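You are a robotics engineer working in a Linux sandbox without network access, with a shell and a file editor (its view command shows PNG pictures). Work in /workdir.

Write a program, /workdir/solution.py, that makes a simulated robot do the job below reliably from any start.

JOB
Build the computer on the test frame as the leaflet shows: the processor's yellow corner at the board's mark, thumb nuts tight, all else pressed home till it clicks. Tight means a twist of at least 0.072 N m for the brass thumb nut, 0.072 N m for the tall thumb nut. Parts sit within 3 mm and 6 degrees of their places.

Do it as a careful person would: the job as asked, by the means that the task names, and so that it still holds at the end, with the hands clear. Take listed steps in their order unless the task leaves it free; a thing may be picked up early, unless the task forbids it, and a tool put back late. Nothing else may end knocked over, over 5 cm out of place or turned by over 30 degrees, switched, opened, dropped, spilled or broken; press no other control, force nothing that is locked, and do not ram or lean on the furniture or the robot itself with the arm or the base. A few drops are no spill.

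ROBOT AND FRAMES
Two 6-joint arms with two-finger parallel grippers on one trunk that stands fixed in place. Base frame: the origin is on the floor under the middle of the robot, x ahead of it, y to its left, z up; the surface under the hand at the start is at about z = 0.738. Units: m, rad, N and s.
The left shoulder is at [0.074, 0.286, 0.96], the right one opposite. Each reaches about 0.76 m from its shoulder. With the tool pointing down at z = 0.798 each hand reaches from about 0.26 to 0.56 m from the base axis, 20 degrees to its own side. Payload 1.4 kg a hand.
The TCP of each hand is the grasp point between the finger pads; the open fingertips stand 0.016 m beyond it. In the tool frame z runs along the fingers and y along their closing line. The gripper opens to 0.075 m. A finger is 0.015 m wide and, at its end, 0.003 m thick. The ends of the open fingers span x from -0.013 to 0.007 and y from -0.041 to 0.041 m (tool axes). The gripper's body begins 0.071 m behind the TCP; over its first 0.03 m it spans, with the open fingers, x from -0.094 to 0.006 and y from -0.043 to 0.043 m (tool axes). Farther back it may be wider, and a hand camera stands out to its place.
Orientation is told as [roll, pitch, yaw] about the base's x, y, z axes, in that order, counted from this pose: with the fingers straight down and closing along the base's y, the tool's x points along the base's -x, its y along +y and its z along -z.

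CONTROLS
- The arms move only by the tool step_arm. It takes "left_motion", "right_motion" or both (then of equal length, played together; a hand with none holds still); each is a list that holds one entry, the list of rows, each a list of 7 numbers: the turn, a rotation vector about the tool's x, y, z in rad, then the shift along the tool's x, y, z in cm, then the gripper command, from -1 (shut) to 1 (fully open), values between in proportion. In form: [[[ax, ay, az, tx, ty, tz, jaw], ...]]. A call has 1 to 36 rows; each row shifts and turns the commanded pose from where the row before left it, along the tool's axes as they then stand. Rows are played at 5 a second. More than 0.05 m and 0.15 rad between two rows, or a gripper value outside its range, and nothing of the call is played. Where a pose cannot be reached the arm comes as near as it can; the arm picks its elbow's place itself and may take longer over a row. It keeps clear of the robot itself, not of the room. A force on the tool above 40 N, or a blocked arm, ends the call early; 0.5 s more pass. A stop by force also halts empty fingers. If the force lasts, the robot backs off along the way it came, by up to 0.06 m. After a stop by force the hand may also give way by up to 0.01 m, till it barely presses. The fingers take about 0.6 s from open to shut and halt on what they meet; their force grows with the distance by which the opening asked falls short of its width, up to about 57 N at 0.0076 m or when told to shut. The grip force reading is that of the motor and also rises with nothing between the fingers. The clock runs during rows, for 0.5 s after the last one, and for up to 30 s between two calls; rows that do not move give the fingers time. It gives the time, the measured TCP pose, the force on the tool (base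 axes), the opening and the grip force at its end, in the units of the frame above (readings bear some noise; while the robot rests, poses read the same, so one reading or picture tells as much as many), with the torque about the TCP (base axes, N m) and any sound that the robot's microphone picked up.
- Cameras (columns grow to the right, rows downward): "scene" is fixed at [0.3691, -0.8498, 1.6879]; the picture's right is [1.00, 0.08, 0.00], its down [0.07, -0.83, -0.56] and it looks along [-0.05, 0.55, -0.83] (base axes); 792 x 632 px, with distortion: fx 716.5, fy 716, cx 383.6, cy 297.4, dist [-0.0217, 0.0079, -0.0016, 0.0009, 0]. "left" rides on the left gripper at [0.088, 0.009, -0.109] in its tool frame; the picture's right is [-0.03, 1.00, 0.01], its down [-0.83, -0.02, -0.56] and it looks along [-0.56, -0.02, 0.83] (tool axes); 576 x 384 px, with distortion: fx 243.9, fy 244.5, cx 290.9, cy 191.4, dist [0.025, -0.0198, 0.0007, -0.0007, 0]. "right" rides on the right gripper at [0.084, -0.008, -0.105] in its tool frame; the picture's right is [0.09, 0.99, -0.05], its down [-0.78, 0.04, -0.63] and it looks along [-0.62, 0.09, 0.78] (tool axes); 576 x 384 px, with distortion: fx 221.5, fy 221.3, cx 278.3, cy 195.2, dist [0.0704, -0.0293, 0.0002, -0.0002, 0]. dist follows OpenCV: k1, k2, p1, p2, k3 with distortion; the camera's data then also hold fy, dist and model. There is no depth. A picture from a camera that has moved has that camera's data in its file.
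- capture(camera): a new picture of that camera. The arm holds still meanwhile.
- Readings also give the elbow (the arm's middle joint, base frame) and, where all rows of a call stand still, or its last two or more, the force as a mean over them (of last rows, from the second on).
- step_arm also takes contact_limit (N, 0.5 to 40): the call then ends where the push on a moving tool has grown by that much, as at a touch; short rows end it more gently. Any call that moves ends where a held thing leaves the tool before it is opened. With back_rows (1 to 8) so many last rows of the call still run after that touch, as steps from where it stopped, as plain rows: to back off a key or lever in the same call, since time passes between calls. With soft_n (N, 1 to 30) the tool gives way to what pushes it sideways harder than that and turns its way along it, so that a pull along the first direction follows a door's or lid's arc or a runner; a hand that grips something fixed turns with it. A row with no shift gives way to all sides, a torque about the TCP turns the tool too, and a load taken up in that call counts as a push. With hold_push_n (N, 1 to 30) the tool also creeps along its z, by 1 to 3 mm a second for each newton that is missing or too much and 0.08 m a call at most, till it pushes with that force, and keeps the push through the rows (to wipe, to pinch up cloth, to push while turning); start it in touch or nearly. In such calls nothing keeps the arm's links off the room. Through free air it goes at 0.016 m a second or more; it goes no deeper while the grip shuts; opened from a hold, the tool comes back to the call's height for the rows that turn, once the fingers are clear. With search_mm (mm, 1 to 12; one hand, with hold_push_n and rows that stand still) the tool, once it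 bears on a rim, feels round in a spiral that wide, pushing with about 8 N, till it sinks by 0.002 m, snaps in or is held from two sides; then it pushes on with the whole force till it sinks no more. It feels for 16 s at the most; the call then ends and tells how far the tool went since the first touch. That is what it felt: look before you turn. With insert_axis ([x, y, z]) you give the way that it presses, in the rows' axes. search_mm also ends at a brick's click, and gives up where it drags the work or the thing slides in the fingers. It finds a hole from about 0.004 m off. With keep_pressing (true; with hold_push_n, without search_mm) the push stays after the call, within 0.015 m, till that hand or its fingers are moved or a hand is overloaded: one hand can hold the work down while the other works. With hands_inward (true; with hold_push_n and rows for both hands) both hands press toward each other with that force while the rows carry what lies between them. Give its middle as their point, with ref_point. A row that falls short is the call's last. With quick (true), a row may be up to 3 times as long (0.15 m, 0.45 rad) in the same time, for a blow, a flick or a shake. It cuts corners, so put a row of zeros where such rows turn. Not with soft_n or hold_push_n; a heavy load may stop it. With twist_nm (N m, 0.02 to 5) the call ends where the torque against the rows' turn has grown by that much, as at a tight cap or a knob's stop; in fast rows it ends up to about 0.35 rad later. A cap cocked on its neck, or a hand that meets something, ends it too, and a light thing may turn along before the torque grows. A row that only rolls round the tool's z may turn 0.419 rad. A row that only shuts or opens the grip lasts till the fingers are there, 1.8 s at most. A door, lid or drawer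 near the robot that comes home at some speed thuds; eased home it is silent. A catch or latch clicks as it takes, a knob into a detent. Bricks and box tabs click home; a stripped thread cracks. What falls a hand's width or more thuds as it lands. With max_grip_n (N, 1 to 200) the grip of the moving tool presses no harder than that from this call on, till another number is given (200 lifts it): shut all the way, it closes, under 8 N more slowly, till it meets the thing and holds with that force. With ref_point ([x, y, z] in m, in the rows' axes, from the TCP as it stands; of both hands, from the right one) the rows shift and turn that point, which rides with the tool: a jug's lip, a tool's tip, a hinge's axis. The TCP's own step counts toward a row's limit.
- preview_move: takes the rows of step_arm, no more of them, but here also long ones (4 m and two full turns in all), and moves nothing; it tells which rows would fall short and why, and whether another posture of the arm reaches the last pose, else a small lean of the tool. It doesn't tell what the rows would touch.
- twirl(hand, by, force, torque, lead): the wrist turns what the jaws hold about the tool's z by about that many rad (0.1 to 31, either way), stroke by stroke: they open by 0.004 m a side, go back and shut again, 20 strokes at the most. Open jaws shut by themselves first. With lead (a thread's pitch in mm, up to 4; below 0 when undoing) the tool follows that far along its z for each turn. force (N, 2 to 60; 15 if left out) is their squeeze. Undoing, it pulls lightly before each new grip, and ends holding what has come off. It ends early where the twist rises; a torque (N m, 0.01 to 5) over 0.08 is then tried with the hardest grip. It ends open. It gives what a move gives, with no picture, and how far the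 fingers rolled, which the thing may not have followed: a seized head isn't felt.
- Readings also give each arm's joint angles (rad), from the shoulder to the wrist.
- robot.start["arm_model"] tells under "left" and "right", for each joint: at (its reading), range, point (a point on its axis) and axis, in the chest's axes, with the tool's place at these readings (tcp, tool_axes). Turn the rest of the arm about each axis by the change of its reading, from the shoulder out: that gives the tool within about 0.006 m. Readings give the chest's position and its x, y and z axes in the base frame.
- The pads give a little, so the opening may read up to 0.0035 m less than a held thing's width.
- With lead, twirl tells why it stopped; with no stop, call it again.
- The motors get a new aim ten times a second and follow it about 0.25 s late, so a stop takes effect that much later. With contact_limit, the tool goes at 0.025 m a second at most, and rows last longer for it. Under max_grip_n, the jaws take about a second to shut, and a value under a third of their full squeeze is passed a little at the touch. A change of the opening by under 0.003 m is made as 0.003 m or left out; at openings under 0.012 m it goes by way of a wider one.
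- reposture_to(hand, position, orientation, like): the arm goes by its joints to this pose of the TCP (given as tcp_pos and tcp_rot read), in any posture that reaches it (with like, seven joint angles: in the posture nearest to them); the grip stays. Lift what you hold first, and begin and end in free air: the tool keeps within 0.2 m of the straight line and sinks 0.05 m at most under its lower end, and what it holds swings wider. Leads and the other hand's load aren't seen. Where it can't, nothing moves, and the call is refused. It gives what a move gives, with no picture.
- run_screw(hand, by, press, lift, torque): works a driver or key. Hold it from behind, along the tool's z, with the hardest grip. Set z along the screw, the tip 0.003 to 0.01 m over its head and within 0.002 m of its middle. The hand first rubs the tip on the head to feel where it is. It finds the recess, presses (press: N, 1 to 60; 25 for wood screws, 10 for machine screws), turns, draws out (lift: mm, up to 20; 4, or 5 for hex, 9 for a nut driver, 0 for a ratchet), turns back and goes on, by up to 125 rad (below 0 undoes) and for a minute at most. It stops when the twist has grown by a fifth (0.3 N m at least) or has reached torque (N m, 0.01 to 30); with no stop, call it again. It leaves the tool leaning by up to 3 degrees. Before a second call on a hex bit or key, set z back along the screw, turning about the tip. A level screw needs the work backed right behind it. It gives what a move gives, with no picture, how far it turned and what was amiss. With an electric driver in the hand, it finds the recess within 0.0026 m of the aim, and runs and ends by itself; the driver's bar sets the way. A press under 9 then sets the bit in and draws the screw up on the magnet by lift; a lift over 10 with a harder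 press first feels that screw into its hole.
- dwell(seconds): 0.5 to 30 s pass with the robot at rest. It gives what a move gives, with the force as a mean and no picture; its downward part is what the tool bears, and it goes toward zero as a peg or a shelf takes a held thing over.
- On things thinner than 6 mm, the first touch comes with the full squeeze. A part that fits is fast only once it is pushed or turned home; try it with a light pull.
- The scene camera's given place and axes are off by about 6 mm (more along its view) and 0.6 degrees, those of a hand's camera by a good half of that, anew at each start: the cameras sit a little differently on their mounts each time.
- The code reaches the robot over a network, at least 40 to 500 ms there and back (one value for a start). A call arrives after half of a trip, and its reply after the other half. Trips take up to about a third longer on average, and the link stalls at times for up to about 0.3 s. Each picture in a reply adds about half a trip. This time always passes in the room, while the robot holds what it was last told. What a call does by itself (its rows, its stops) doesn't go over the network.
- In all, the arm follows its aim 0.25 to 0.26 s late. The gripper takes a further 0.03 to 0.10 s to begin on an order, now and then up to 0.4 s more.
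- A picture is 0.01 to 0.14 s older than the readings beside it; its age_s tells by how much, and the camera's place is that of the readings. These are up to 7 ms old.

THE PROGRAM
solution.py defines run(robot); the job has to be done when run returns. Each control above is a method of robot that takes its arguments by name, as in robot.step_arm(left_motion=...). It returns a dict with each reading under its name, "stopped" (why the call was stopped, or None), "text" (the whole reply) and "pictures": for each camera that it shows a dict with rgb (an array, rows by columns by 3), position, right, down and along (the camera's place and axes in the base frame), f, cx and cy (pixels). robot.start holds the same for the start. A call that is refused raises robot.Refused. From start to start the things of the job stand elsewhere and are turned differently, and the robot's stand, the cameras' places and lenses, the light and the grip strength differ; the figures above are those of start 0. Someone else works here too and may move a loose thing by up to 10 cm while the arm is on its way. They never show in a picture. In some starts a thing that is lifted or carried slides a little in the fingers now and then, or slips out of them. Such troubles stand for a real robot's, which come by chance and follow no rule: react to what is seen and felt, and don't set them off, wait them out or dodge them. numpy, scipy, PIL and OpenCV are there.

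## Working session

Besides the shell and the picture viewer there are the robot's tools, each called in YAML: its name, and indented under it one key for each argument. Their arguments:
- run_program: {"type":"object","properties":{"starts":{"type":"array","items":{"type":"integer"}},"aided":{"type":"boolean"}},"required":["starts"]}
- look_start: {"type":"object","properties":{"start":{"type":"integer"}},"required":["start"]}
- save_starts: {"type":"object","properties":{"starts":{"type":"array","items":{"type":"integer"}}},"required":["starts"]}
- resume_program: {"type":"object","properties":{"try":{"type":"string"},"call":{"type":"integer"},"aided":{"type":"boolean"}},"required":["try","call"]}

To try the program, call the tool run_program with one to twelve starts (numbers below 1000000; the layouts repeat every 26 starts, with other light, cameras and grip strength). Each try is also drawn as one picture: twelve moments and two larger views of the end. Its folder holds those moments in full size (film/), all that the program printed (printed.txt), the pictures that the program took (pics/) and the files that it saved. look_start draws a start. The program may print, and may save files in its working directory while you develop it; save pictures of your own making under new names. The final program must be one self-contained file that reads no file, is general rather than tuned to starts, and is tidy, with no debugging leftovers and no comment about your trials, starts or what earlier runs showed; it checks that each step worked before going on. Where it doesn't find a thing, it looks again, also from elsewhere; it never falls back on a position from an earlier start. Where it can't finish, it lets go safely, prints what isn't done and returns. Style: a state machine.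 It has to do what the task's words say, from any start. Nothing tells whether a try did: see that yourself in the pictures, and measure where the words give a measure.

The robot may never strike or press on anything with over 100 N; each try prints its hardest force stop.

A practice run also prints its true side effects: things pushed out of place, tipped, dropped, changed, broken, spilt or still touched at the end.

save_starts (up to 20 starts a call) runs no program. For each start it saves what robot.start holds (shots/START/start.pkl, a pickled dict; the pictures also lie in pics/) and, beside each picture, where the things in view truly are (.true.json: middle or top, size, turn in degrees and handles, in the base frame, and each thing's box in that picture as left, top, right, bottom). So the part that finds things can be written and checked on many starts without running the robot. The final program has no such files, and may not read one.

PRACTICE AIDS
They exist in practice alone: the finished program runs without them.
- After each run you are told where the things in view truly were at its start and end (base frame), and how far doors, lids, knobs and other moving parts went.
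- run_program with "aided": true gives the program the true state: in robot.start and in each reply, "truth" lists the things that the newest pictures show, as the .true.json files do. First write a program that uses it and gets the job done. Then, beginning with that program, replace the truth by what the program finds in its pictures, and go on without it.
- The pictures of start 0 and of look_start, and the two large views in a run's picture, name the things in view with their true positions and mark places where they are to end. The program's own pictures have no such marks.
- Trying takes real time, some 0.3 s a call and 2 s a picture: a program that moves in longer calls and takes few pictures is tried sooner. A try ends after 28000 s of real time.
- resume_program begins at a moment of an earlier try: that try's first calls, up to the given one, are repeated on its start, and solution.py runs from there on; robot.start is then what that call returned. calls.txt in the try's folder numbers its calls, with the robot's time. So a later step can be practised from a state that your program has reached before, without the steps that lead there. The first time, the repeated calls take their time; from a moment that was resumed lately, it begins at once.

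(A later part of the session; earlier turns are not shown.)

```bash
cd /workdir && cat src/j_transfer.py src/k_finding.py
```

```text
# ---------------------------------------------------------------------------------------------
# Choosing hand and grasp, and where to set a part down when one grasp cannot do it all
# ---------------------------------------------------------------------------------------------

STAND_OFF, ARMS_LENGTH, LEG_COST = 0.035, 0.07, 2.5
ORIENTATIONS = Rotation.from_quat(np.random.default_rng(0).normal(size=(1500, 4))).as_matrix()


def backed_off(poses, distance=STAND_OFF):
    """Where a hand comes from to take hold, and goes to after letting go: back along the fingers, and up."""
    return shift(distance * unit(UP - poses[..., :3, 2])) @ poses


def gape(world, grasp, skew=0.0):
    """How far the jaws open to pass over a part that is skewed against them by some angle."""
    return min(round(grasp.width * world.size / np.cos(skew) + 0.022 * np.tan(skew) + 0.009, 3), FULL_OPENING)


class Leg:
    """What one hand does with a part. It takes the part turned some way round, with the hand off the grasp by a
    misfit. It brings the part to a station, to a meeting with the other hand's grasp, or some way round to its seat."""

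    def __init__(self, arm, grasp, turned=UPRIGHT, misfit=UPRIGHT):
        self.arm, self.grasp, self.turned, self.misfit = arm, grasp, turned, misfit
        self.station = self.meeting = self.taker = self.way = None


class Grips:
    """The cost of holding a part with each arm and grasp, for any poses of the part."""

    def __init__(self, world, thing):
        self.world, self.thing, self.grasps = world, thing, thing.kind.grasps
        self.tools = np.array([grasp.tool(world.size) for grasp in self.grasps])
        if isinstance(thing.parent, Arm):
            self.tools[self.grasps.index(thing.grasp)] = inverse(thing.pose.T)
        self.clutter = Clutter.around(world, but=[thing])
        own = np.array([[grasp.cost + thing.failures.get((arm.hand, grasp), 0) for grasp in self.grasps] for arm in world.arms])
        self.own = self.by_clearance(self.tools[None], own[None], Clutter(-np.inf, [(np.eye(4), thing.shape.blocks)]))[0]

    def by_reach(self, hands):
        """Costs by pose, arm and grasp, of hand poses given by pose and grasp."""
        lean, slant = angle_from_up(-hands[..., :3, 2]), abs(hands[..., 2, 1])
        costs = np.stack([np.where((lean < 1.2) & (slant < 0.65), lean ** 2 + 4 * slant, np.inf)] * 2, 1) + self.own
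        for a, arm in enumerate(self.world.arms):
            for height in (0, 0.025):
                p, g = np.nonzero(np.isfinite(costs[:, a]))
                room = arm.room(raised(hands[p, g], height))
                costs[p, a, g] += np.where(room > 0.03, 5 * np.maximum(0.25 - room, 0), np.inf)
        return costs

    def by_clearance(self, hands, costs, clutter, skew=0.0):
        """These costs, raised where the hand comes close to clutter."""
        costs, openings = costs.copy(), np.array([gape(self.world, grasp, skew) for grasp in self.grasps])
        for (a, arm), opening in itertools.product(enumerate(self.world.arms), np.unique(openings)):
            balls = hand_balls(arm, opening)
            balls[:, 3] += 0.03 * np.maximum(-balls[:, 2], 0)
            pairs = np.argwhere(np.isfinite(costs[:, a]) & (openings == opening))
            for p, g in (batch.T for batch in np.array_split(pairs, len(pairs) // 1000 + 1)):
                gap = clutter.gap(hands[p, g], balls, 0.002)
                if clutter is self.clutter:
                    gap = np.minimum(gap, clutter.gap(backed_off(hands[p, g], 0.02), balls, 0.002))
                costs[p, a, g] += np.where(gap > -0.001, 400 * (0.002 - gap), np.inf)
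        return costs

    def at(self, T):
        """Costs by arm and grasp of holding the part in a pose, and the ways round that cost least."""
        hands = (T @ self.thing.kind.turns)[:, None] @ self.tools
        costs = self.by_clearance(hands, self.by_reach(hands), self.clutter)
        return costs.min(0), self.thing.kind.turns[costs.argmin(0)]

    def taking(self):
        """Like at(), for the part as it lies, with the misfits that the closing jaws put right."""
        hands = (self.thing.T @ self.thing.kind.turns)[:, None] @ self.tools
        bites = shift(np.array([grasp.bite for grasp in self.grasps]))
        pivots, wide = shift((hands @ bites)[..., :3, 3]), np.array([grasp.width > 0.025 for grasp in self.grasps])
        best, turned, misfits = np.full(self.own.shape, np.inf), *np.zeros((2, *self.own.shape, 4, 4))
        if isinstance(self.thing.parent, Arm):
            best[self.world.arms.index(self.thing.parent), self.grasps.index(self.thing.grasp)] = 0
            return best, turned + UPRIGHT, misfits + UPRIGHT
        for skew, side in itertools.product(np.arange(0, 36, 7) * DEG, (1, -1)):
            if self.thing.kind is MEMORY and angle_from_up(self.thing.T[:3, 2]) < 0.5:
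                skewed = hands @ bites @ turn(0, side * skew) @ inverse(bites)
            else:
                skewed = pivots @ turn(2, side * skew) @ inverse(pivots) @ hands
            costs = self.by_reach(skewed) + 12 * skew + np.where(wide & (skew > 0.3), np.inf, 0)
            costs = self.by_clearance(skewed, np.where(costs < best, costs, np.inf), self.clutter, skew)
            better, way = costs.min(0) < best, costs.argmin(0)
            best[better], turned[better] = costs.min(0)[better], self.thing.kind.turns[way][better]
            misfits[better] = (inverse(hands) @ skewed)[way, np.arange(len(wide))][better]
        return best, turned, misfits


def free_spots(world, thing, shunned=()):
    """Places on the table with room for a part, spread out, the roomiest first. shunned: circles to keep out of."""
    spots = np.array(list(itertools.product(np.arange(0.2, 0.66, 0.02), np.arange(-0.6, 0.61, 0.02), [world.level + 0.01])))
    clutter, chart = Clutter.around(world, but=[thing]), world.chart
    clutter.level = -np.inf
    room = np.minimum(clutter.gap(shift(spots), np.zeros((1, 4)), 0.2), chart.to_edge[chart.cells(spots)])
    for middle, radius in shunned:
        room = np.minimum(room, norm(spots[:, :2] - middle[:2]) - radius)
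    room = np.minimum(room - thing.shape.radius, 0.06) - 0.02 * norm(spots[:, :2] - (0.36, 0))
    chosen = []
    for spot in spots[np.argsort(-room)[:(room > 0.012).sum()]]:
        if all(norm(spot - other) > 0.03 + 0.15 * norm(spot[:2] - (0.36, 0)) for other in chosen):
            chosen.append(spot)
    return np.array(chosen[:16]).reshape(-1, 3)


def stations(world, thing, shunned=()):
    """Poses in which a part may be set down on the table."""
    shape, poses = thing.shape, []
    for spot, rest in itertools.product(free_spots(world, thing, shunned), thing.kind.rests[list(thing.kind.stable)]):
        height = world.level - ((shape.corners - shape.middle) @ rest[2, :3]).min()
        ways = yaws(12)[:max(12 // len(thing.kind.turns), 1) if rest[2, 2] > 0.9 else 12]
        poses += list(shift((*spot[:2], height)) @ ways @ rest @ shift(-shape.middle))
    return poses


@functools.cache
def passing_costs(world, kind):
    """Costs, by the left hand's grasp and the right hand's, of passing a part from one to the other."""
    tools = np.array([grasp.tool(world.size) for grasp in kind.grasps])
    openings = np.array([gape(world, grasp) for grasp in kind.grasps])
    facing = tools[:, :3, 2] @ tools[:, :3, 2].T
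    gaps = np.zeros_like(facing)
    for left, right in itertools.product(np.unique(openings), repeat=2):
        blocks, balls = np.vstack([Shape(finger_solids(left)).blocks, HAND_BLOCKS[1:]]), hand_balls(world.arms[1], right)
        balls[:, 3] += 0.15 * np.maximum(-balls[:, 2], 0)
        for g in np.flatnonzero(openings == left):
            others = (openings == right) & (facing[g] < 0.6)
            gaps[g, others] = Clutter(-np.inf, [(tools[g], blocks)]).gap(tools[others], balls, 0.012)
    return np.where(gaps > 0.003, LEG_COST + 150 * (0.012 - gaps) + (facing + 0.2) ** 2, np.inf)


def meeting(world, thing, grasps):
    """A pose in the air in which both hands can hold a part, the left and the right with these grasps."""
    places = [(x, y, world.level + z) for x in (0.3, 0.37) for y in (-0.1, 0, 0.1) for z in (0.16, 0.21)]
    poses = (shift(places)[:, None] @ pose(ORIENTATIONS, np.zeros((len(ORIENTATIONS), 3))) @ shift(-thing.shape.middle)).reshape(-1, 4, 4)
    costs, clutter = np.zeros(len(poses)), Clutter.around(world, but=[thing])
    for arm, grasp in zip(world.arms, grasps):
        hands = poses @ grasp.tool(world.size)
        room = np.minimum(arm.room(hands), arm.room(hands @ shift((0, 0, -ARMS_LENGTH))))
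        costs += np.where(room > 0.15, 4 * np.maximum(0.5 - room, 0), np.inf) + (1 + (hands @ arm.mount.T)[:, 2, 2]) ** 2
    for k in np.argsort(costs)[:min(np.isfinite(costs).sum(), 40)]:
        if all(clutter.gap(poses[k] @ grasp.tool(world.size) @ shift([(0, 0, 0), (0, 0, -ARMS_LENGTH)]), hand_balls(arm, 0.03)).min() > 0.025
               for arm, grasp in zip(world.arms, grasps)):
            return poses[k], costs[k]
    return None, np.inf


class Route:
    """The cheapest way to bring a part to a pose; given none, to any place that is not shunned.

    A hold is an arm with a grasp, numbered arm by arm. The hold changes at stations on the table or from hand to
    hand; each such change is checked in full only once it is part of the cheapest way."""

    def __init__(self, world, thing, goal, shunned=()):
        self.world, self.thing, self.goal, self.grips = world, thing, goal, Grips(world, thing)
        self.taking, self.turned, self.misfits = self.grips.taking()
        self.ending, self.ways = self.grips.at(goal) if goal is not None else (np.full_like(self.taking, np.inf), None)
        self.count = len(self.grips.grasps)
        roundabout = not (self.taking + self.ending).min() < self.taking.min() + self.ending.min() + LEG_COST
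        self.places = stations(world, thing, shunned) if roundabout else []
        turns = thing.kind.turns[::len(thing.kind.turns) // 12 or 1]
        self.holding = np.array([self.grips.by_reach((T @ turns)[:, None] @ self.grips.tools).min(0).ravel() for T in self.places]
                                + [np.full(2 * self.count, np.inf)])
        self.passing = np.full((2 * self.count, 2 * self.count), np.inf)
        if roundabout and thing.kind.handed:
            costs = passing_costs(world, thing.kind) + (self.grips.own[0][:, None] + self.grips.own[1]) / 4
            self.passing[:self.count, self.count:], self.passing[self.count:, :self.count] = costs, costs.T
        self.station_ways, self.meetings = {}, {}

    def cheapest(self):
        """The holds of the cheapest way, each with the station at which it ends, if at any."""
        onward, choices = self.ending.ravel(), []
        for _ in range(4):
            leaving = self.holding + onward if self.goal is not None else np.zeros_like(self.holding)
            options = np.vstack([self.holding + leaving.min(1)[:, None] + LEG_COST, self.passing + onward[:, None], self.ending.ravel()])
            onward = options.min(0)
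            choices.insert(0, (options.argmin(0), leaving.argmin(1)))
        hold, way = (self.taking.ravel() + onward).argmin(), []
        self.cost = self.taking.ravel()[hold] + onward[hold]
        for chosen, leavers in choices if np.isfinite(self.cost) else ():
            station = chosen[hold] if chosen[hold] < len(self.holding) else None
            way.append((hold, station))
            hold = chosen[hold] - len(self.holding) if station is None else leavers[station]
            if hold == 2 * self.count or (station is not None and self.goal is None):
                return way
        return way + [(hold, None)] if way else []

    def checked(self, way):
        """Whether all changes of hold on a way have been checked. If not, the first that was not is checked now."""
        for (hold, station), (after, _) in zip(way, way[1:] + [(None, None)]):
            if station is not None and station not in self.station_ways:
                costs, ways = self.grips.at(self.places[station])
                self.holding[station], self.station_ways[station] = costs.ravel(), ways.reshape(-1, 4, 4)
                return False
            if station is None and after is not None and (hold, after) not in self.meetings:
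                T, cost = meeting(self.world, self.thing, [self.grips.grasps[k % self.count] for k in sorted((hold, after))])
                self.meetings[hold, after] = self.meetings[after, hold] = T
                self.passing[[hold, after], [after, hold]] += max(cost - 1.5, 0) / 2
                return False
        return True

    def first_leg(self):
        way = self.cheapest()
        while not self.checked(way):
            way = self.cheapest()
        if not way:
            return None
        (hold, station), grasps = way[0], self.grips.grasps
        a, g = divmod(hold, self.count)
        self.thing.note = '%.1f ' % self.cost + ''.join('LR'[k // self.count] + '%.0f' % (grasps[k % self.count].lean / DEG) + str((grasps[k % self.count].point * 1e3).round().astype(int).tolist()).replace(' ', '') + ('=' if s is None else '_') for k, s in way) + ('~%.0f' % (norm(to_twist(self.misfits[a, g])[:3]) / DEG)).replace('~0', '')  #DBG
        leg = Leg(self.world.arms[a], grasps[g], self.turned[a, g], self.misfits[a, g])
        if station is not None:
            leg.station = self.places[station] @ self.station_ways[station][hold]
        elif len(way) > 1:
            leg.meeting, leg.taker = self.meetings[hold, way[1][0]], grasps[way[1][0] % self.count]
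        else:
            leg.way = self.ways[a, g]
        return leg


# ---------------------------------------------------------------------------------------------
# Finding the parts and the free table
# ---------------------------------------------------------------------------------------------

class Sighting:
    """A place in a view that looks like a part of some kind, lying in the pose `rest`."""

    def __init__(self, world, view, kind, rest):
        self.view, self.rest = view, rest
        shape, others, eye = kind.shape.scaled(world.size), world.bodies(view), inverse(view.arm.camera().T)
        self.place, step = apply(rest, shape.middle[None])[0], shape.radius / MM / 8 + 1
        self.extent = np.cov(apply(rest, shape.corners).T)
        doubt = play(rest, shift(self.place), (2 + kind.wobble, 2 + kind.wobble, 6), (step, step, 4))
        pixels = step * MM * view.focal[0] / norm((eye @ rest)[:3, 3])
        self.fit = Fit(view, shape, eye @ rest, doubt, others, [reach for reach in (20, 10, 5) if reach < 2.5 * pixels] + [3, 2])
        self.colour = colour_match(view, shape, self.fit.pose, others) if self.fit.quality > 0.3 else 0
        self.score = self.fit.quality * self.colour * min(self.fit.length / 50, 1) ** 0.5


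def spot(world, view, kind, count, strayed):
    """The likeliest sightings of a kind of part. One that has strayed may lie in any way, off its holder."""
    open_pixels = view.uncovered(world.bodies(view, [thing for thing in world.known() if thing.kind in (TRAY, CARRIER)]))
    ground = view.wooden(view.features) | (open_pixels > view.uncovered(world.bodies(view)))
    rests = {kind.perch: range(kind.usual_rests)} | ({0.0: range(len(kind.rests))} if strayed else {})
    for perch, numbers in rests.items():
        poses = likely_poses(view, view.arm.camera().T, kind, world.size, numbers, world.level + perch * world.size, open_pixels, ground)
        sightings = [Sighting(world, view, kind, rest) for rest in itertools.islice(poses, count * len(numbers))]
        yield from (sighting for sighting in sightings if sighting.score > 0.1)


def strongest_group(world, sightings):
    """The sightings that agree on the likeliest pose, the best first; their weight; and those of other places."""
    places, extents = np.array([s.place for s in sightings]), np.array([s.extent.ravel() for s in sightings])
    doubts = np.array([np.trace(world.belief.covariance(world.seen_from(s.view, world.belief.certain(s.rest)).J)[3:, 3:])
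                       for s in sightings])
    together = norm(places[:, None] - places) < 0.008 + 2 * np.sqrt(doubts[:, None] + doubts)
    alike = together & (norm(extents[:, None] - extents) < 0.5 * norm(extents)) & (abs(places[:, None, 2] - places[:, 2]) < 0.003)
    weights = alike @ np.array([sighting.score ** 2 for sighting in sightings])
    group = sorted(itertools.compress(sightings, alike[weights.argmax()]), key=lambda sighting: -sighting.score)
    return group, np.sqrt(weights.max()), list(itertools.compress(sightings, ~together[weights.argmax()]))


def adopt(world, thing, group):
    """Take a group of sightings for a thing. Yields views with fits that agree on the thing's axes."""
    thing.attach(world.table, world.table.placed() @ (inverse(world.table.T) @ group[0].rest))
    tilt = thing.kind.wobble
    thing.pose.loosen(thing.play(shift(thing.middle), (tilt, tilt, 20), (60, 60, 0.4 + tilt / 5)))
    thing.evidence[:] = 0
    labels = (thing.lookalikes[:, None] @ thing.kind.turns).reshape(-1, 4, 4)
    for sighting in group:
        view, angles = sighting.view, norm(to_twist(inverse(thing.T) @ sighting.rest @ labels)[:, :3])
        fit = Fit(view, thing.shape, sighting.fit.pose @ labels[angles.argmin()], thing.play(shift(thing.middle), 2, 4),
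                  world.bodies(view, [thing]))
        if angles.min() < 0.4 and fit.quality > 0.35:
            yield view, thing, fit


def confirm(world, thing, views):
    """Views with fits that bear a newly found thing out; none if most views deny it."""
    seen, denials = [], 0
    for view in views:
        doubt, others = thing.play(shift(thing.middle), 1.5, 3), world.bodies(view, [thing])
        fit = Fit(view, thing.shape, inverse(view.arm.camera().T) @ thing.T, doubt, others)
        if fit.length > 15 and fit.quality > 0.4:
            seen.append((view, thing, world.tell_apart(view, thing, fit, doubt, others)))
        denials += fit.length > 40 and fit.quality < 0.25
    return seen if len(seen) > denials else []


def discover(world, views, wanted, strayed=False):
    """Look in pictures for those of some things that are missing, and learn the arms' errors on the way."""
    def measure():
        for view, thing, fit in fits:
            seen = world.seen_from(view, thing.placed())
            fit.resize(thing.shape)
            J, miss, information = world.reading(seen, fit)
            yield J, miss, blunted(information, play(seen.T, np.eye(4), 0.2, 1))

    missing = {kind: [thing for thing in wanted if thing.kind is kind and not thing.parent] for kind in KIT}
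    spotted = {kind: [sighting for view in views for sighting in spot(world, view, kind, len(things) + 1, strayed)]
               for kind, things in missing.items() if things}
    fits, found = [], []
    for kind, sightings in spotted.items():
        for thing in missing[kind]:
            group, weight, sightings = strongest_group(world, sightings) if sightings else ([], 0, [])
            thing.weight = weight  #DBG
            if weight > 0.2:
                found.append(thing)
                fits += adopt(world, thing, group)
        kind.next = strongest_group(world, sightings)[1] if sightings else 0  #DBG
    world.belief.adjust(measure)
    fits = []
    for thing in found:
        confirmed = confirm(world, thing, views)
        fits += confirmed
        thing.parent = thing.parent if confirmed else None
    world.belief.P = world.belief.adjust(measure)
    for thing in found:
        if thing.kind is PROCESSOR and thing.parent and thing.T[2, 3] > world.level + 0.006:
            world.of_kind(CARRIER)[0].attach(world.table, thing.placed() @ world.sized((0, 0, -11.2)))


class Chart:
    """Map of the table top: how far each place is from its edge, and from anything large that is not a part."""

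    CELL, CORNER, SHAPE = 0.01, np.array([-0.2, -1.1]), (160, 220)

    def __init__(self, world, views):
        places = np.argwhere(np.ones(self.SHAPE)) * self.CELL + self.CORNER
        looks, votes = np.zeros((2, *self.SHAPE))
        for view in views:
            seen = apply(inverse(view.arm.camera().T), np.c_[places, np.full(len(places), world.level)])
            cells = view.cells(view.project(seen).reshape(*self.SHAPE, 2))
            shown = view.uncovered(world.bodies(view))[cells]
            looks += shown
            votes += shown * view.wooden(view.features[cells])
        wood = np.uint8(votes > 0.3 * looks)
        _, pieces, sizes, _ = cv2.connectedComponentsWithStats(cv2.erode(wood, np.ones((3, 3))))
        largest = np.argwhere(pieces == 1 + sizes[1:, cv2.CC_STAT_AREA].argmax())
        parts = np.transpose(self.cells(np.array([thing.middle for thing in world.known()])))
        top = cv2.fillConvexPoly(np.zeros_like(wood), cv2.convexHull(np.int32(np.vstack([largest, parts])[:, ::-1])), 1)
        strange = cv2.morphologyEx(top * (1 - wood) * (looks > 0), cv2.MORPH_OPEN, cv2.getStructuringElement(cv2.MORPH_ELLIPSE, (7, 7)))
        strange = cv2.dilate(strange, np.ones((5, 5))) * (1 - wood) * (looks > 0)
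        self.to_edge, self.to_strange = ((cv2.distanceTransform(mask, cv2.DIST_L2, 5) - 0.5) * self.CELL for mask in (top, 1 - strange))

    def cells(self, points):
        whole = np.clip((points[..., :2] - self.CORNER) / self.CELL + 0.5, 0, np.array(self.SHAPE) - 1).astype(int)
        return whole[..., 0], whole[..., 1]
```

```bash
cd /workdir && cat src/l_handling.py src/m_machine.py
```

```text
# ---------------------------------------------------------------------------------------------
# Taking, passing on and setting down
# ---------------------------------------------------------------------------------------------

class Moved(Setback):
    """A part lies otherwise than the plan assumed."""


def inspect(world, arm, *things):
    """Refine the poses of things from one new picture. Tells whether the last of them was seen."""
    view = world.look(arm)
    return [world.track(view, thing) for thing in things][-1]


def landmarks(world, point, but):
    """The larger things that lie near a point."""
    near = [thing for thing in world.known([but]) if thing.parent is world.table and thing.kind is not CARRIER
            and thing.shape.radius > 0.025 and norm(thing.middle - point) < 0.16 + thing.shape.radius]
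    return sorted(near, key=lambda thing: norm(thing.middle - point) - thing.shape.radius)[:3]


def observe(world, point, distance, earlier=(), steepness=0.85):
    """Bring the camera of an empty hand to bear on a point, from another direction than the earlier ones."""
    def preference(directions):
        return 4 * abs(directions[:, 2] + steepness) + sum(2 * np.exp(-norm(directions - old) ** 2 / 0.15) for old in earlier)

    options = [(cost, arm, T) for arm in world.arms if not world.held_by(arm)
               for T, cost in itertools.islice(vantage(world, arm, point, distance, preference), 1)]
    if not options:
        raise Setback("no place to look from")
    _, arm, T = min(options, key=lambda option: option[0])
    go(world, arm, T)
    return arm


def look_round(world, point, distance, count, earlier=()):
    """Pictures of a place from several new directions."""
    views = []
    for _ in range(count):
        directions = [unit(point - view.arm.camera().T[:3, 3]) for view in [*earlier, *views]]
        views.append(world.look(observe(world, point, distance, directions)))
        for thing in landmarks(world, point, None):
            world.track(views[-1], thing)
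    return views


def level_roll(thing):
    """Give a round part that lies on its side axes of which one is level."""
    x, y, z = thing.T[2, :3]
    if len(thing.kind.turns) > 4 and abs(z) < 0.7 and not isinstance(thing.parent, Arm):
        thing.relabel(turn(2, np.arctan2(y, x)))


def holding(arm, thing):
    return -4.5 * MM < arm.opening - thing.grasp.width * thing.world.size < 2.5 * MM


def close_on(world, arm, thing, grasp):
    """Shut the jaws, which square and centre the part between them."""
    arm.grip(0, thing.kind.squeeze)
    thing.grasp = grasp
    if not holding(arm, thing):
        arm.grip(0, thing.kind.squeeze)
    if not holding(arm, thing):
        raise Setback(f"the jaws stopped at {arm.opening / MM:.1f} mm on the {thing.kind.name}")
    closing = arm.T[:3, 1]
    along = unit(np.cross(closing, UP if thing.parent is not world.other(arm) else arm.T[:3, 2]))
    jaws = pose(np.c_[along, closing, np.cross(along, closing)], apply(arm.T, grasp.bite[None])[0])
    thing.attach(arm, covariance=thing.play(jaws, (1.5, 0.7 + thing.kind.wobble / 2, 3), (0.5, 2, 0.3)))
    square, thing.looks = thing.pose.placed() @ grasp.tool(world.size) @ shift(grasp.bite), 0
    world.belief.update(square.J[::2], -to_twist(square.T)[::2], np.diag(np.array([0.015, 0.015, 0.4 * MM]) ** -2))


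def advance(world, arm, thing, aim, retreat):
    """Bring the open jaws round a part, looking on the way. retreat(T, distance) gives the line of approach."""
    for distance in (0.02, 0):
        if arm.room(aim()) < 0.012:
            raise Moved(f"the {thing.kind.name} is out of this grasp's reach")
        arm.line(retreat(aim(), distance), 0.008)
        arm.settle(retreat(aim(), distance), 1.2 * MM, 3)
        inspect(world, arm, thing)
    arm.settle(aim(), 0.8 * MM, 3)


def check_hold(world, arm, thing):
    if not holding(arm, thing) or inspect(world, arm, thing) is False:
        raise Setback(f"the {thing.kind.name} does not sit in the fingers as it should")


def take(world, thing, leg):
    """Pick a part up."""
    def aim():
        return thing.T @ leg.turned @ leg.grasp.tool(world.size) @ leg.misfit

    arm, planned = leg.arm, aim()
    arm.jaws = gape(world, leg.grasp, norm(to_twist(leg.misfit)[:3]))
    go(world, arm, backed_off(planned, 0.045))
    if inspect(world, arm, *landmarks(world, thing.middle, thing), thing) is False:
        raise Setback(f"the {thing.kind.name} is not where it was")
    level_roll(thing)
    change = to_twist(inverse(planned) @ aim())
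    if norm(change[:3]) > 0.12 or norm(change[3:]) > 0.008:
        raise Moved(f"the {thing.kind.name} lies otherwise than was thought")
    advance(world, arm, thing, aim, backed_off)
    tool = leg.grasp.tool(world.size)
    thing.relabel(leg.turned @ tool @ leg.misfit @ inverse(tool))
    close_on(world, arm, thing, leg.grasp)
    inspect(world, arm, thing)
    arm.line(lifted(arm, arm.T, arm.T[2, 3] + 0.03), 0.006)
    check_hold(world, arm, thing)


def let_go(world, thing, support):
    """Open the jaws and draw the hand back."""
    arm = thing.parent
    thing.attach(support, covariance=thing.play(shift(thing.middle), 1.5, 1))
    arm.grip(gape(world, thing.grasp))
    arm.follow([*straight(arm.T, backed_off(arm.T, 0.012), 0.005), backed_off(arm.T, 0.024), backed_off(arm.T)])


def withdraw(world, arm):
    """After a mishap: let go of whatever is not properly held, and back off from all that is close."""
    thing = world.held_by(arm)
    if thing and arm.opening < 1 * MM:
        thing.lose()
    if not world.held_by(arm) and not arm.jaws:
        arm.grip(arm.opening + 0.01)
    clutter, balls = Clutter.around(world, arm), load_balls(world, arm)
    if clutter.gap(arm.T, balls) < 0.02:
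        ways = np.array([arm.T, backed_off(arm.T), arm.T @ shift((0, 0, -0.05)), lifted(arm, arm.T, arm.T[2, 3] + 0.035)])
        arm.line(ways[np.argmax(clutter.gap(ways, balls, 0.05) - (arm.room(ways) < 0))], 0.008, free=False)
    if arm.stopped:
        arm.resync()


def carry(world, thing, T):
    """Bring a held part to a pose."""
    arm, hand = thing.parent, T @ inverse(thing.pose.T)
    if arm.room(hand) < 0.008:
        raise Moved(f"the {thing.kind.name} cannot be brought there as it sits in the fingers")
    go(world, arm, hand)


def set_down(world, thing, station):
    arm = thing.parent
    carry(world, thing, raised(station, 0.022))
    inspect(world, arm, *landmarks(world, thing.middle, thing), thing)
    hand = station @ inverse(thing.pose.T)
    arm.line(raised(hand, 0.005), 0.008)
    arm.settle(raised(hand, 0.005), 1.2 * MM, 2)
    arm.line(raised(hand, -0.001), 0.002, free=False)
    push(thing, station, 2.5)
    let_go(world, thing, world.table)
    if not inspect(world, arm, thing):
        raise Setback(f"the {thing.kind.name} did not stay where it was set down")


def hand_over(world, thing, leg):
    """Pass a part to the other hand."""
    def aim():
        return thing.T @ leg.taker.tool(world.size)

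    def retreat(T, distance):
        return T @ shift((0, 0, -distance))

    giver, taker = leg.arm, world.other(leg.arm)
    carry(world, thing, leg.meeting)
    check_hold(world, giver, thing)
    taker.jaws = gape(world, leg.taker) + 0.004
    travel(world, taker, retreat(aim(), ARMS_LENGTH))
    if not inspect(world, taker, thing):
        raise Setback(f"the {taker.hand} hand does not see the {thing.kind.name}")
    taker.line(retreat(aim(), 0.04))
    inspect(world, taker, thing)
    advance(world, taker, thing, aim, retreat)
    close_on(world, taker, thing, leg.taker)
    giver.grip(gape(world, leg.grasp) + 0.004)
    giver.follow([*straight(giver.T, retreat(giver.T, 0.02), 0.007), retreat(giver.T, 0.04), retreat(giver.T, ARMS_LENGTH)])
    check_hold(world, taker, thing)
    inspect(world, giver, thing)


# ---------------------------------------------------------------------------------------------
# Fitting, pressing and tightening
# ---------------------------------------------------------------------------------------------

PECKS = np.array([(0, 0), (0, 0), (1, 0), (-1, 0), (0, 0.9), (0, -0.9), (2, 0), (-2, 0), (1.1, 1.1), (-1.1, -1.1),
                  (1.1, -1.1), (-1.1, 1.1), (3, 0), (-3, 0)]) * MM


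class Seat:
    """Where a part belongs, on another thing."""

    def __init__(self, world, kind, base, place):
        self.world, self.kind, self.base, self.place = world, kind, world.of_kind(base)[0], place
        self.part, self.way, self.done, self.setbacks = None, UPRIGHT, False, 0

    def placed(self):
        return self.base.placed() @ self.world.sized(self.place) @ self.way

    @property
    def T(self):
        return self.placed().T

    def marks(self):
        """The things by which the seat is located."""
        return [self.base] if self.base.parent is self.world.table else [*self.world.of_kind(BOARD), self.base]


def height_above(thing, T):
    return (inverse(T) @ thing.T)[2, 3]


def push(thing, T, force):
    """Push a held part down toward a pose until it sinks no more."""
    for _ in range(5):
        height = height_above(thing, T)
        thing.parent.exert([raised(T, height) @ inverse(thing.pose.T)], [-force * UP], T[:3, 3])
        if height_above(thing, T) > height - 0.4 * MM:
            return


def insert(world, thing, seat):
    """Guide a held part into the mouth of its seat, feeling round for it if it lands on the rim."""
    def aim(height):
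        return shift(offset + height * UP) @ seat.T @ inverse(thing.pose.T)

    arm, mouth, offset = thing.parent, thing.kind.mouth * world.size, np.zeros(3)
    carry(world, thing, raised(seat.T, mouth + 0.014))
    if not inspect(world, arm, thing, *seat.marks()):
        raise Setback(f"the {seat.base.kind.name} does not show where it was")
    for ahead, aside in PECKS:
        sight = unit((seat.T[:3, 3] - arm.camera().T[:3, 3]) * (1, 1, 0))
        offset = ahead * sight + aside * np.cross(UP, sight)
        for _ in range(3):
            arm.line(aim(mouth + 0.003), 0.005)
            arm.settle(aim(mouth + 0.003))
            inspect(world, arm, *seat.marks(), thing)
            if not holding(arm, thing) or arm.room(np.array([aim(0), aim(mouth + 0.003)])).min() < 0.008:
                raise Setback(f"the {thing.kind.name} has slid too far in the fingers")
            if norm((arm.T - aim(0))[:2, 3]) < 1.2 * MM:
                break
        arm.settle(aim(mouth + 0.002), 0.4 * MM)
        arm.follow([aim(mouth + height) for height in np.array([1, -0.2, -1.4, -2.6]) * MM], free=False)
        push(thing, shift(offset) @ seat.T, 4)
        inspect(world, arm, *seat.marks(), thing)
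        trace('peck', ahead * 1e3, aside * 1e3, to_twist(inverse(seat.T) @ thing.T) * 1e3)  #DBG
        if thing.kind.clicks and press_held(thing, shift(offset) @ seat.T):
            return True
        if height_above(thing, seat.T) < mouth - min(0.5 * mouth, 2.5 * MM):
            return False
    raise Setback(f"the {thing.kind.name} does not go into its seat")


def clicked(arm):
    return "click" in arm.heard


def press_held(thing, T):
    """Press a held part toward a pose, harder and harder. Tells whether it clicked."""
    arm = thing.parent
    for force in range(8, 33, 4):
        if clicked(arm) or norm(arm.reply[arm.hand + "_force"]) > 33:
            break
        push(thing, T, force)
        trace('press', force, to_twist(inverse(T) @ thing.T)[3:] * 1e3)  #DBG
    push(thing, T, 1)
    return clicked(arm)


def stroke_for(world, nut, seat):
    """The arm and grasp that can turn a nut farthest at a time, and the angles that the stroke goes through."""
    grips, angles = Grips(world, nut), np.arange(360, -360, -10) * DEG
    hands = (raised(seat.T, 0.001) @ turn(2, angles[:36]))[:, None] @ grips.tools
    costs = np.tile(grips.by_clearance(hands, grips.by_reach(hands), grips.clutter), (2, 1, 1))
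    best, best_merit = None, 0
    for a, g in np.argwhere(np.isfinite(costs).sum(0) > 6):
        arm, grasp = world.arms[a], grips.grasps[g]
        jumps = abs(np.diff(arm.angles(np.tile(hands[:, g], (2, 1, 1))), axis=0, prepend=0)).max(1)
        good = (costs[:, a, g] < grasp.cost + grasp.lean ** 2 + 1.4) & (jumps < 0.35)
        for run in np.split(np.arange(72), np.flatnonzero(~good)):
            run = run[1:][:21]
            merit = (len(run) - 2) / (1 + costs[run, a, g].mean()) if len(run) > 2 else 0
            if merit > best_merit:
                best, best_merit = (arm, grasp, angles[run]), merit
    return best


def tighten(world, nut, seat, arm, grasp, angles):
    """Run a nut down its stud, stroke by stroke, until the pads slip on it."""
    def hand(angle, lower=0.0):
        return raised(seat.T, height - lower) @ turn(2, angle) @ grasp.tool(world.size)

    height = np.clip(height_above(nut, seat.T), 0, 4 * MM)
    arm.jaws = gape(world, grasp)
    go(world, arm, backed_off(hand(angles[0])))
    inspect(world, arm, *seat.marks(), nut)
    advance(world, arm, seat.base, lambda: hand(angles[0]), backed_off)
    turned = 0
    while turned < 7.5 * 2 * np.pi:
        arm.grip(0, 20)
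        shut = arm.opening
        arm.follow(hand(np.linspace(angles[0], angles[-1], len(angles) * 3 // 4 + 1)[1:], 0.002), free=False, quick=True)
        turned += angles[0] - angles[-1]
        rate = (arm.angles(hand(angles[-1])) - arm.angles(hand(angles[-1] + 0.05))) / 0.05
        lag = (joints_for(arm.hand, arm.command)[0] - arm.q - arm.bias) * STIFFNESS
        trace('stroke %.2f' % (turned / 2 / np.pi), 'op', shut * 1e3, (arm.opening - shut) * 1e3, 'tq %.3f' % (lag @ rate), lag * rate * 100)  #DBG
        arm.grip(gape(world, grasp))
        height = max(height - (angles[0] - angles[-1]) / (2 * np.pi) * 0.5 * MM, 0)
        arm.follow(hand(np.linspace(angles[-1], angles[0], len(angles) * 3 // 4 + 1)), quick=True)
    arm.line(backed_off(arm.T), 0.008)
    inspect(world, arm, *seat.marks(), nut)


# ---------------------------------------------------------------------------------------------
# The job, as a state machine
# ---------------------------------------------------------------------------------------------

# The leaflet's steps: the part, what it goes on, and where (mm at full size).
STEPS = [(BOARD, FRAME, (0, 0, 25.2)),
         *[(BRASS_NUT, BOARD, (x, y, 1.6)) for x, y in STUDS],
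         (PROCESSOR, BOARD, (-5, 12, 4.5)),
         (STORAGE, BOARD, (68.5, 16, 1.8)),
         (SINK, BOARD, (-5, 12, 8.9)),
         *[(TALL_NUT, BOARD, (x, y, 15.4)) for x, y in POSTS],
         (FAN, SINK, (0, 0, 30.3)),
         (GUARD, FAN, (0, 0, 8.6)),
         (MEMORY, BOARD, (0, -36, 1.8)),
         (MEMORY, BOARD, (0, -60, 1.8)),
         (STICK, BOARD, (0, -78, 2.5)),
         (CARD, BOARD, (-73, 2, 1.8))]

# Hand poses for the first look round: bearing outward from the shoulder, distance, lean, side tilt and roll.
SURVEY = [(55, 0.24, -10, 0, 0), (38, 0.40, 8, 0, -20), (20, 0.28, -8, 0, -100), (15, 0.32, -8, -12, -30), (10, 0.40, 12, 10, 20),
          (-20, 0.28, -8, 0, 100), (-20, 0.25, -10, 12, 25), (-15, 0.40, 10, -10, -20), (-42, 0.40, 8, 0, 15), (-45, 0.33, -5, 0, 0)]
PATIENCE = 10


def look_over_table(world):
    views = []
    for arm in world.arms:
        park(world, world.other(arm))
        arm.jaws, outward = 0.004, np.sign(SHOULDER[arm.hand][1])
        for bearing, distance, lean, side, roll in SURVEY:
            travel(world, arm, shift(SHOULDER[arm.hand]) @ turn(2, outward * bearing * DEG) @ shift((distance, 0, -0.01))
                   @ turn(1, -lean * DEG) @ turn(0, side * DEG) @ turn(2, roll * DEG) @ DOWN)
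            views.append(world.look(arm))
    return views


class State(enum.Enum):
    SURVEY = "survey"
    CHOOSE = "choose"
    FIND = "find"
    PLAN = "plan"
    TAKE = "take"
    SET_DOWN = "set_down"
    HAND_OVER = "hand_over"
    INSERT = "insert"
    PRESS = "press"
    TIGHTEN = "tighten"
    RECOVER = "recover"
    FINISH = "finish"
    DONE = "done"


class Builder:
    """Each state is a method that does its work and returns the next state."""

    def __init__(self, robot):
        self.world = World(robot, KIT)
        self.seats = [Seat(self.world, *step) for step in STEPS]
        self.seat, self.thing, self.leg = self.seats[0], None, None

    def step(self, state):
        if self.seat and self.seat.setbacks > PATIENCE:
            state = State.FINISH
        try:
            return getattr(self, state.value)()
        except Setback as setback:
            print(f"{state.value}: {setback}")
            self.seat.setbacks += 0.3 if isinstance(setback, Moved) else 1
            return State.PLAN if isinstance(setback, Moved) else State.RECOVER

    def survey(self):
        """Look over the whole table for all that is missing."""
        world, again = self.world, self.world.chart is not None
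        views = look_over_table(world)
        for view in views[::4]:
            world.see_fingers(view)
        discover(world, views, world.things[:7], again)
        discover(world, views, world.of_kind(TRAY))
        world.chart = Chart(world, views)
        close = [view for tray in world.of_kind(TRAY) if tray.parent and not again for view in look_round(world, tray.middle, 0.19, 3)]
        for kinds in ([MEMORY], [STICK]):
            discover(world, close or views, world.of_kind(*kinds), again)
        for kinds in ([PROCESSOR], [BRASS_NUT, TALL_NUT]):
            discover(world, views, world.of_kind(*kinds), again)
        world.chart = Chart(world, views + close)
        return State.CHOOSE

    def choose(self):
        """Take up the next step, with the nearest part that is free for it."""
        self.seat = next((seat for seat in self.seats if not seat.done), None)
        if not self.seat:
            return State.FINISH
        free = [thing for thing in self.world.of_kind(self.seat.kind) if all(seat.part is not thing for seat in self.seats)]
        if not self.seat.base.parent:
            self.thing = self.seat.base
        else:
            self.thing = min(free, key=lambda thing: norm(thing.middle - self.seat.T[:3, 3]) if thing.parent else 10)
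        if self.thing.parent and self.thing.kind in (BRASS_NUT, TALL_NUT):
            self.thing.lose()
        return State.PLAN if self.thing.parent else State.FIND

    def find(self):
        """Look closely round the place where a part was last seen."""
        world, thing, views = self.world, self.thing, []
        for distance in (0.17, 0.24) if thing.hint is not None else ():
            views += look_round(world, thing.hint, distance, 2, views)
            discover(world, views, [thing], strayed=True)
            if thing.parent:
                return State.PLAN if thing.kind is self.seat.kind else State.CHOOSE
        self.seat.setbacks += 3
        return State.SURVEY

    def plan(self):
        level_roll(self.thing)
        self.seat.way = UPRIGHT
        self.leg = Route(self.world, self.thing, self.seat.T).first_leg()
        if not self.leg:
            return State.FINISH
        return self.onward() if self.thing.parent is self.leg.arm else State.TAKE

    def onward(self):
        if self.leg.station is not None:
            return State.SET_DOWN
        return State.HAND_OVER if self.leg.taker else State.INSERT

    def take(self):
        take(self.world, self.thing, self.leg)
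        return self.onward()

    def set_down(self):
        set_down(self.world, self.thing, self.leg.station)
        return State.PLAN

    def hand_over(self):
        hand_over(self.world, self.thing, self.leg)
        return State.PLAN

    def insert(self):
        world, thing, seat, arm = self.world, self.thing, self.seat, self.leg.arm
        seat.way, arm.heard = self.leg.way, ""
        home = insert(world, thing, seat)
        screwed = thing.kind in (BRASS_NUT, TALL_NUT)
        seat.part, seat.done = thing, not screwed and (home or True)
        let_go(world, thing, seat.base)
        if thing.kind is BOARD:
            thing.attach(world.table)
            seat.base.attach(thing)
        inspect(world, arm, *seat.marks(), thing)
        trace('left at', to_twist(inverse(seat.T) @ thing.T) * 1e3)  #DBG
        return State.TIGHTEN if screwed else State.CHOOSE if seat.done else State.PRESS

    def tighten(self):
        stroke = stroke_for(self.world, self.thing, self.seat)
        trace('stroke', stroke[0].hand, stroke[1].lean / DEG, np.ptp(stroke[2]) / DEG)  #DBG
        tighten(self.world, self.thing, self.seat, *stroke)
        self.seat.done = True
        return State.CHOOSE

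    def recover(self):
        """Get the hands clear, and see what has become of the part."""
        world, thing = self.world, self.thing
        for arm in sorted(world.arms, key=lambda arm: thing.parent is arm):
            withdraw(world, arm)
        if isinstance(thing.parent, Arm):
            return State.PLAN
        if thing.parent:
            thing.lose()
        return State.FIND

    def finish(self):
        return State.DONE


def run(robot):
    builder, state = Builder(robot), State.SURVEY
    while state is not State.DONE:
        state = builder.step(state)
```

```bash
cd /workdir && cat dev/run.py dev/core.py dev/mock.py dev/plan.py dev/reach.py tools/log.py tools/sub.py tools/o.py
```

```text
"""runs the state machine with logs, overlays and checkpoints"""
import sys; sys.path[:0]=['/workdir/dev','/workdir/tools']
from h import *
import glob
class Proxy:
    def __init__(s,r,n=0): s.r=r; s.n=n; s.start=r.start; s.Refused=r.Refused; s.clock=r.start['clock']; s.truth=[]; s.peak=0
    def __getattr__(s,k):
        def f(**kw):
            s.n+=1; rep=getattr(s.r,k)(**kw); s.clock=rep.get('clock',s.clock)
            if k=='capture': s.truth=rep.get('truth',[])
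            else:
                x=[l[:200] for l in rep['text'].split('\n') if l and not l.startswith(('left_','right_','clock','chest','left joints','right joints'))]
                if x: print('   !!',s.n,x)
            return rep
        return f
def trace(*a): print('  ',*[x.round(1) if isinstance(x,np.ndarray) else '%.1f'%x if isinstance(x,float) else x for x in a],flush=True)
core.trace=trace; P=None
real_look,real_track=World.look,World.track
def look(w,arm):
    v=real_look(w,arm); v.n=P.n; return v
def track(w,v,t,*a,**k):
    r=real_track(w,v,t,*a,**k)
    v.log=getattr(v,'log',[])+[f'{t.kind.name[:5]}'+(' -' if r is None else f'{"" if r else " NO"} q{w.last[0].quality*100:.0f} s{w.last[1]:.0f}')]; w.view=v; return r
real_inspect=core.inspect
def inspect(w,arm,*things):
    r=real_inspect(w,arm,*things); v=w.view; print(f'     #{v.n}',arm.hand[0],'; '.join(v.log),flush=True)
    cv2.imwrite(f'o{v.n:03d}.jpg',draw(w,v,[t for t in things if t.parent])); return r
World.look,World.track,core.inspect=look,track,inspect
real_take=Arm.take
def take_(a,rep):
    real_take(a,rep)
    if hasattr(a,'command') and P: c=joints_for(a.hand,a.command)[0]; i=lambda v:' '.join('%d'%x for x in (v*1e3).round()); print(P.n,a.hand[0],'q',i(a.q),'| lag',i(c-a.q),'| bias',i(a.bias),'| op %.1f F'%(a.opening*1e3),*rep[a.hand+'_force'],file=open('moves.txt','a'))
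Arm.take=take_
class Pk(pickle.Pickler):
    def persistent_id(s,o):
        if isinstance(o,Kind): return ('k',o.name)
        if isinstance(o,Grasp): return next(('g',k.name,k.grasps.index(o)) for k in KIT if o in k.grasps)
        if isinstance(o,Proxy): return ('r',)
        if isinstance(o,(View,Fit)): return ('n',)
class Un(pickle.Unpickler):
    def persistent_load(s,p):
        if p[0]=='r': return P
        if p[0]=='n': return None
        k=next(k for k in KIT if k.name==p[1]); return k if p[0]=='k' else k.grasps[p[2]]
DEFAULTS=dict(hint=None,stopped=False)
def restore(path): return Un(open(path,'rb')).load()
def drive(robot,hook=None,verbose=True):
    global P
    P=Proxy(robot); t0=time.time()
    if robot.start['clock']>1:
        c=robot.start['clock']; q=robot.start['left_joint angles']+robot.start['right_joint angles']; best=None
        for f in glob.glob('/workdir/runs/*/ck.txt'):
            for l in open(f):
                n,ck,*qq=map(float,l.split()); d=abs(np.array(qq)-q).max()*100+abs(ck-c)*.02
                if best is None or d<best[0]: best=d,f.replace('ck.txt',f'ck{int(n)}.pkl'),int(n)
        print('resume',best); b,state=restore(best[1]); P.n=best[2]
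        for o in b.world.things+b.world.arms+b.seats+[b]:
            for k,v in DEFAULTS.items(): o.__dict__.setdefault(k,v)
    else: b,state=Builder(P),State.SURVEY
    try:
        while state is not State.DONE:
            for a in b.world.arms: a.reply={k:v for k,v in a.reply.items() if k!='pictures'}
            if not os.path.exists(f'ck{P.n}.pkl') and (robot.start['clock']<=1 or P.n>best[2]):
                Pk(open(f'ck{P.n}.pkl','wb')).dump((b,state))
                print(P.n,P.clock,*np.concatenate([np.insert(a.q*JOINT_SIGNS[a.hand]+JOINT_ZEROS,2,0) for a in b.world.arms]).round(4),file=open('ck.txt','a'))
            if hook: state=hook(b,state) or state
            if state is State.DONE: break
            print(f'@{P.n} t{P.clock:.0f} real{time.time()-t0:.0f} {state.name}',b.thing.kind.name if b.thing and state is not State.CHOOSE else '',getattr(b.thing,'note','') if state is State.TAKE else '',flush=True)
            was=state; state=b.step(state)
            if was is State.FIND and b.thing.parent: print('   found',(b.thing.middle*1e3).round(),'up',b.thing.T[2,:3].round(1),'w%.2f c%.0f'%(b.thing.weight,b.thing.certainty))
            if was is State.SURVEY: print('   scale %.3f'%b.world.size,'missing',[t.kind.name for t in b.world.things if not t.parent])
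    except Exception: traceback.print_exc(file=sys.stdout)
    print(f'END @{P.n} t{P.clock:.0f} real{time.time()-t0:.0f}','\n'*2500)
import glob as _g
for _f in sorted(_g.glob('/workdir/src/[a-z]_*.py')):
    exec(compile(open(_f).read(),_f,'exec'))
np.set_printoptions(precision=4,suppress=True,linewidth=170)
"""kinematic stand-in for the robot: catches Python errors before a real try"""
import sys; sys.path[:0]=['/workdir/dev','/workdir/tools','/workdir']
import run as R
from run import *
from truth import truth,start
from plan import fake_chart
class Mock:
    class Refused(Exception): pass
    def __init__(s,n):
        s.start=dict(start(n)); s.start['truth']=truth(n); s.r=dict(s.start); s.r['text']=''; s.r['stopped']=None
        s.T={h:pose(Rotation.from_euler('xyz',s.r[h+'_tcp_rot']).as_matrix(),s.r[h+'_tcp_pos'])@DOWN for h in SHOULDER}; s.w=None
    def reply(s,h):
        q,room=joints_for(h,s.T[h])
        if s.w: a=s.w.arms[h=='right']; q=q-a.effort/STIFFNESS; q=np.clip(a.q,q-a.band(q)*(not a.effort.any()),q+a.band(q)*(not a.effort.any()))
        s.r[h+'_joint angles']=np.insert(q*JOINT_SIGNS[h]+JOINT_ZEROS,2,0); T=tool_pose(h,q)@DOWN; s.r[h+'_tcp_pos']=T[:3,3]; s.r[h+'_tcp_rot']=Rotation.from_matrix(T[:3,:3]).as_euler('xyz'); return dict(s.r)
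    def step_arm(s,**k):
        h='left' if 'left_motion' in k else 'right'
        for r in k[h+'_motion'][0]:
            assert norm(np.array(r[:3]))<(.45 if k.get('quick') else .15) and norm(np.array(r[3:6]))<5; s.T[h]=s.T[h]@from_twist(np.r_[r[:3],np.array(r[3:6])/100]); s.r['clock']+=.2
        s.r['clock']+=.8; s.r[h+'_opening']=(r[6]+1)/2*.075 or .012; return s.reply(h)
    def reposture_to(s,hand,position,orientation,like): s.T[hand]=pose(Rotation.from_euler('xyz',orientation).as_matrix(),position)@DOWN; return s.reply(hand)
    def capture(s,camera): return dict(pictures=s.start['pictures'],truth=[])
if __name__=='__main__':
    import shutil; shutil.rmtree('/tmp/mock',True); os.makedirs('/tmp/mock'); os.chdir('/tmp/mock'); m=Mock(int(sys.argv[1]))
    def discover(w,views,things,*a,**k):
        for t in things:
            if not t.parent and t.hint is not None: t.parent=w.table; t.weight=1
        if m.w: return
        m.w=w; seed(w,m.start['truth'])
        for t in w.of_kind(CARD):
            if t.parent: t.pose.T=inverse(w.table.T)@shift(t.middle)@turn(2,np.pi/2)@shift(-t.middle)@t.T
        for t in w.things:
            t.evidence[1:]=-999
            if not t.parent and t.kind is STICK: t.attach(w.table,w.belief.certain(shift((.36,.5,w.level))))
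    class C(Chart):
        def __init__(s,w,views): fake_chart(w); s.__dict__=w.chart.__dict__; s.__class__=w.chart.__class__
    core.discover=discover; core.Chart.__init__=lambda s,w,v:(fake_chart(w),s.__dict__.update(w.chart.__dict__))[1]; World.see_fingers=lambda *a:None
    core.inspect=lambda *a:True; World.track=lambda *a,**k:True; core.holding=lambda *a:True
    real=core.height_above; core.height_above=lambda t,T:min(real(t,T),.001)
    if len(sys.argv)<3: core.trace=lambda *a:None
    import solution; solution.run(m)
import sys; sys.path[:0]=['/workdir/dev']
from reach import *
SEATS=[(BOARD,(0,0,0))]+[(BRASS_NUT,(*s,1.6)) for s in STUDS]+[(PROCESSOR,(-5,12,4.5)),(STORAGE,(68.5,16,2)),(SINK,(-5,12,8.9))]+[(TALL_NUT,(*s,15.4)) for s in POSTS]+[(FAN,(-5,12,39.2)),(GUARD,(-5,12,48.2)),(MEMORY,(0,-36,2)),(MEMORY,(0,-60,2)),(STICK,(0,-78,2)),(CARD,(-73,2,2))]
def fake_chart(w):
    c=Chart.__new__(Chart); P=np.vstack([apply(t.T,t.shape.corners) for t in w.known()]); top=cv2.fillConvexPoly(np.zeros(c.SHAPE,np.uint8),cv2.convexHull(np.int32(np.transpose(c.cells(P))[:,::-1])),1)
    c.to_edge=(cv2.distanceTransform(cv2.dilate(top,np.ones((7,7))),cv2.DIST_L2,5)-.5)*.01; c.to_strange=np.ones(c.SHAPE); w.chart=c
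if __name__=='__main__':
  for n in map(int,sys.argv[1:]):
    w=world(n); fake_chart(w); F=w.of_kind(FRAME)[0]; done=[]; o=[]; t0=time.time()
    for kind,p in SEATS:
        goal=F.T@w.sized(np.add(p,(0,0,25.2))).T; c=[t for t in w.of_kind(kind) if t.parent and t not in done]
        if not c: continue
        t=min(c,key=lambda t:norm(t.middle-(goal[:3,3] if kind is not MEMORY else 0))); leg=Route(w,t,goal).first_leg(); o.append(kind.name[:3]+' '+(t.note if leg else 'NONE' +('(take)' if not np.isfinite(Grips(w,t).taking()[0].min()) else '')))
        if leg and float(t.note.split()[0])<5: o.pop()
        t.attach(w.table,w.belief.certain(goal)); done.append(t)
    print(n,'%.0fs'%(time.time()-t0),'studs',[int(100*min(norm((F.T@w.sized((*s,0)).T)[:2,3]-SHOULDER[h][:2]) for h in SHOULDER)) for s in STUDS],'; '.join(o),flush=True)
import sys; sys.path[:0]=['/workdir/dev']
from sv import *
from truth import truth,start
def world(n):
    w=World(Still(start(n)),KIT); seed(w,truth(n))
    for t in w.of_kind(CARD):
        if t.parent: t.pose.T=inverse(w.table.T)@shift(t.middle)@turn(2,np.pi/2)@shift(-t.middle)@t.T
    return w
if __name__=='__main__':
  for n in range(26):
    w=world(n); o=[]
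    for t in w.known():
        if not t.kind.grasps: continue
        G=Grips(w,t,t.kind.grasps); H=(t.T@t.kind.turns[::6 if len(t.kind.turns)>4 else 1])[:,None]@G.tools; best=None
        tab=Clutter(w.level,[])
        def ok(H,slant=.02):
            for k,a in enumerate(w.arms):
                m=(a.room(H)>.02)&np.isfinite(G.own[k])&(abs(H[...,2,1])<slant)
                if m.any() and (tab.gap(H[m],hand_balls(a,.02)[20:])>.002).any(): return True
        if ok(H): continue
        c=shift(t.middle); r=min(norm(t.middle[:2]-SHOULDER[h][:2]) for h in SHOULDER)
        tw=next((d for d in range(5,91,5) if any(ok(c@turn(2,s*d*DEG)@inverse(c)@H) for s in(1,-1))),None)
        sl=next((d for d in range(5,61,5) if any(ok(H@turn(0,s*d*DEG),1) for s in(1,-1))),None)
        h=min(SHOULDER,key=lambda h:norm(t.middle-SHOULDER[h])); u=unit((SHOULDER[h]-t.middle)*[1,1,0])
        dr=next((d for d in range(10,200,10) if ok(shift(u*d*MM)@H)),None)
        o.append(f'{t.kind.name[:5]} r{r:.2f} tw{tw} sl{sl} d{dr}')
    if o: print(n,'; '.join(o))
"""log.py start [from_call [to_call]] : condensed log, looks on one line"""
import sys,glob,re
d=sorted(glob.glob(f'/workdir/runs/*{sys.argv[1]}' if '_' in sys.argv[1] else f'/workdir/runs/*_start{sys.argv[1]}'))[-1]; lo=int(sys.argv[2]) if len(sys.argv)>2 else 0; hi=int(sys.argv[3]) if len(sys.argv)>3 else 1e9
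skip=sys.argv[4] if len(sys.argv)>4 else '^$'
n=0; out=d[9:]
for l in open(d+'/printed.txt'):
    l=re.sub(' +',' ',l.strip()).replace('[ ','[').replace(' ]',']').replace('. ',' ').replace('.]',']')
    m=re.match(r'[@#](\d+)',l)
    if m: n=int(m[1])
    if not l or not lo<=n<=hi or re.search(' (CHOOSE|PLAN)',l) or re.search(skip,l): continue
    out+=(' ' if l[0]=='#' else '\n')+l.replace('; ',',').replace(' q',':').replace(' s','/') if l[0]=='#' else '\n'+l
print(out)
def sub(f,a,b,n=1):
    f=f if '/' in f else __import__('glob').glob(f'/workdir/src/{f}_*.py')[0]
    s=open(f).read(); assert a in s,(f,a); open(f,'w').write(s.replace(a,b,n))
"""o.py cols scale run:call[:x,y,half] ... -> v/a.png"""
import sys,glob,cv2,numpy as np
c,s=int(sys.argv[1]),float(sys.argv[2]); ims=[]
for a in sys.argv[3:]:
    r,n,*k=a.split(':'); d=sorted(glob.glob(f'/workdir/runs/*{r}' if '_' in r else f'/workdir/runs/*_start{r}'))[-1]; im=cv2.imread(f'{d}/o{int(n):03d}.jpg')
    if k: x,y,h=map(int,k[0].split(',')); im=cv2.getRectSubPix(im,(3*h,2*h),(x,y))
    im=cv2.resize(im,(int(576*s),int(384*s)),interpolation=cv2.INTER_AREA); cv2.putText(im,f'{r}:{n}',(4,14),0,.5,(0,255,255),1); ims.append(im)
while len(ims)%c: ims.append(ims[0]*0)
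cv2.imwrite('/workdir/v/a.png',np.vstack([np.hstack(ims[i:i+c]) for i in range(0,len(ims),c)]))
```

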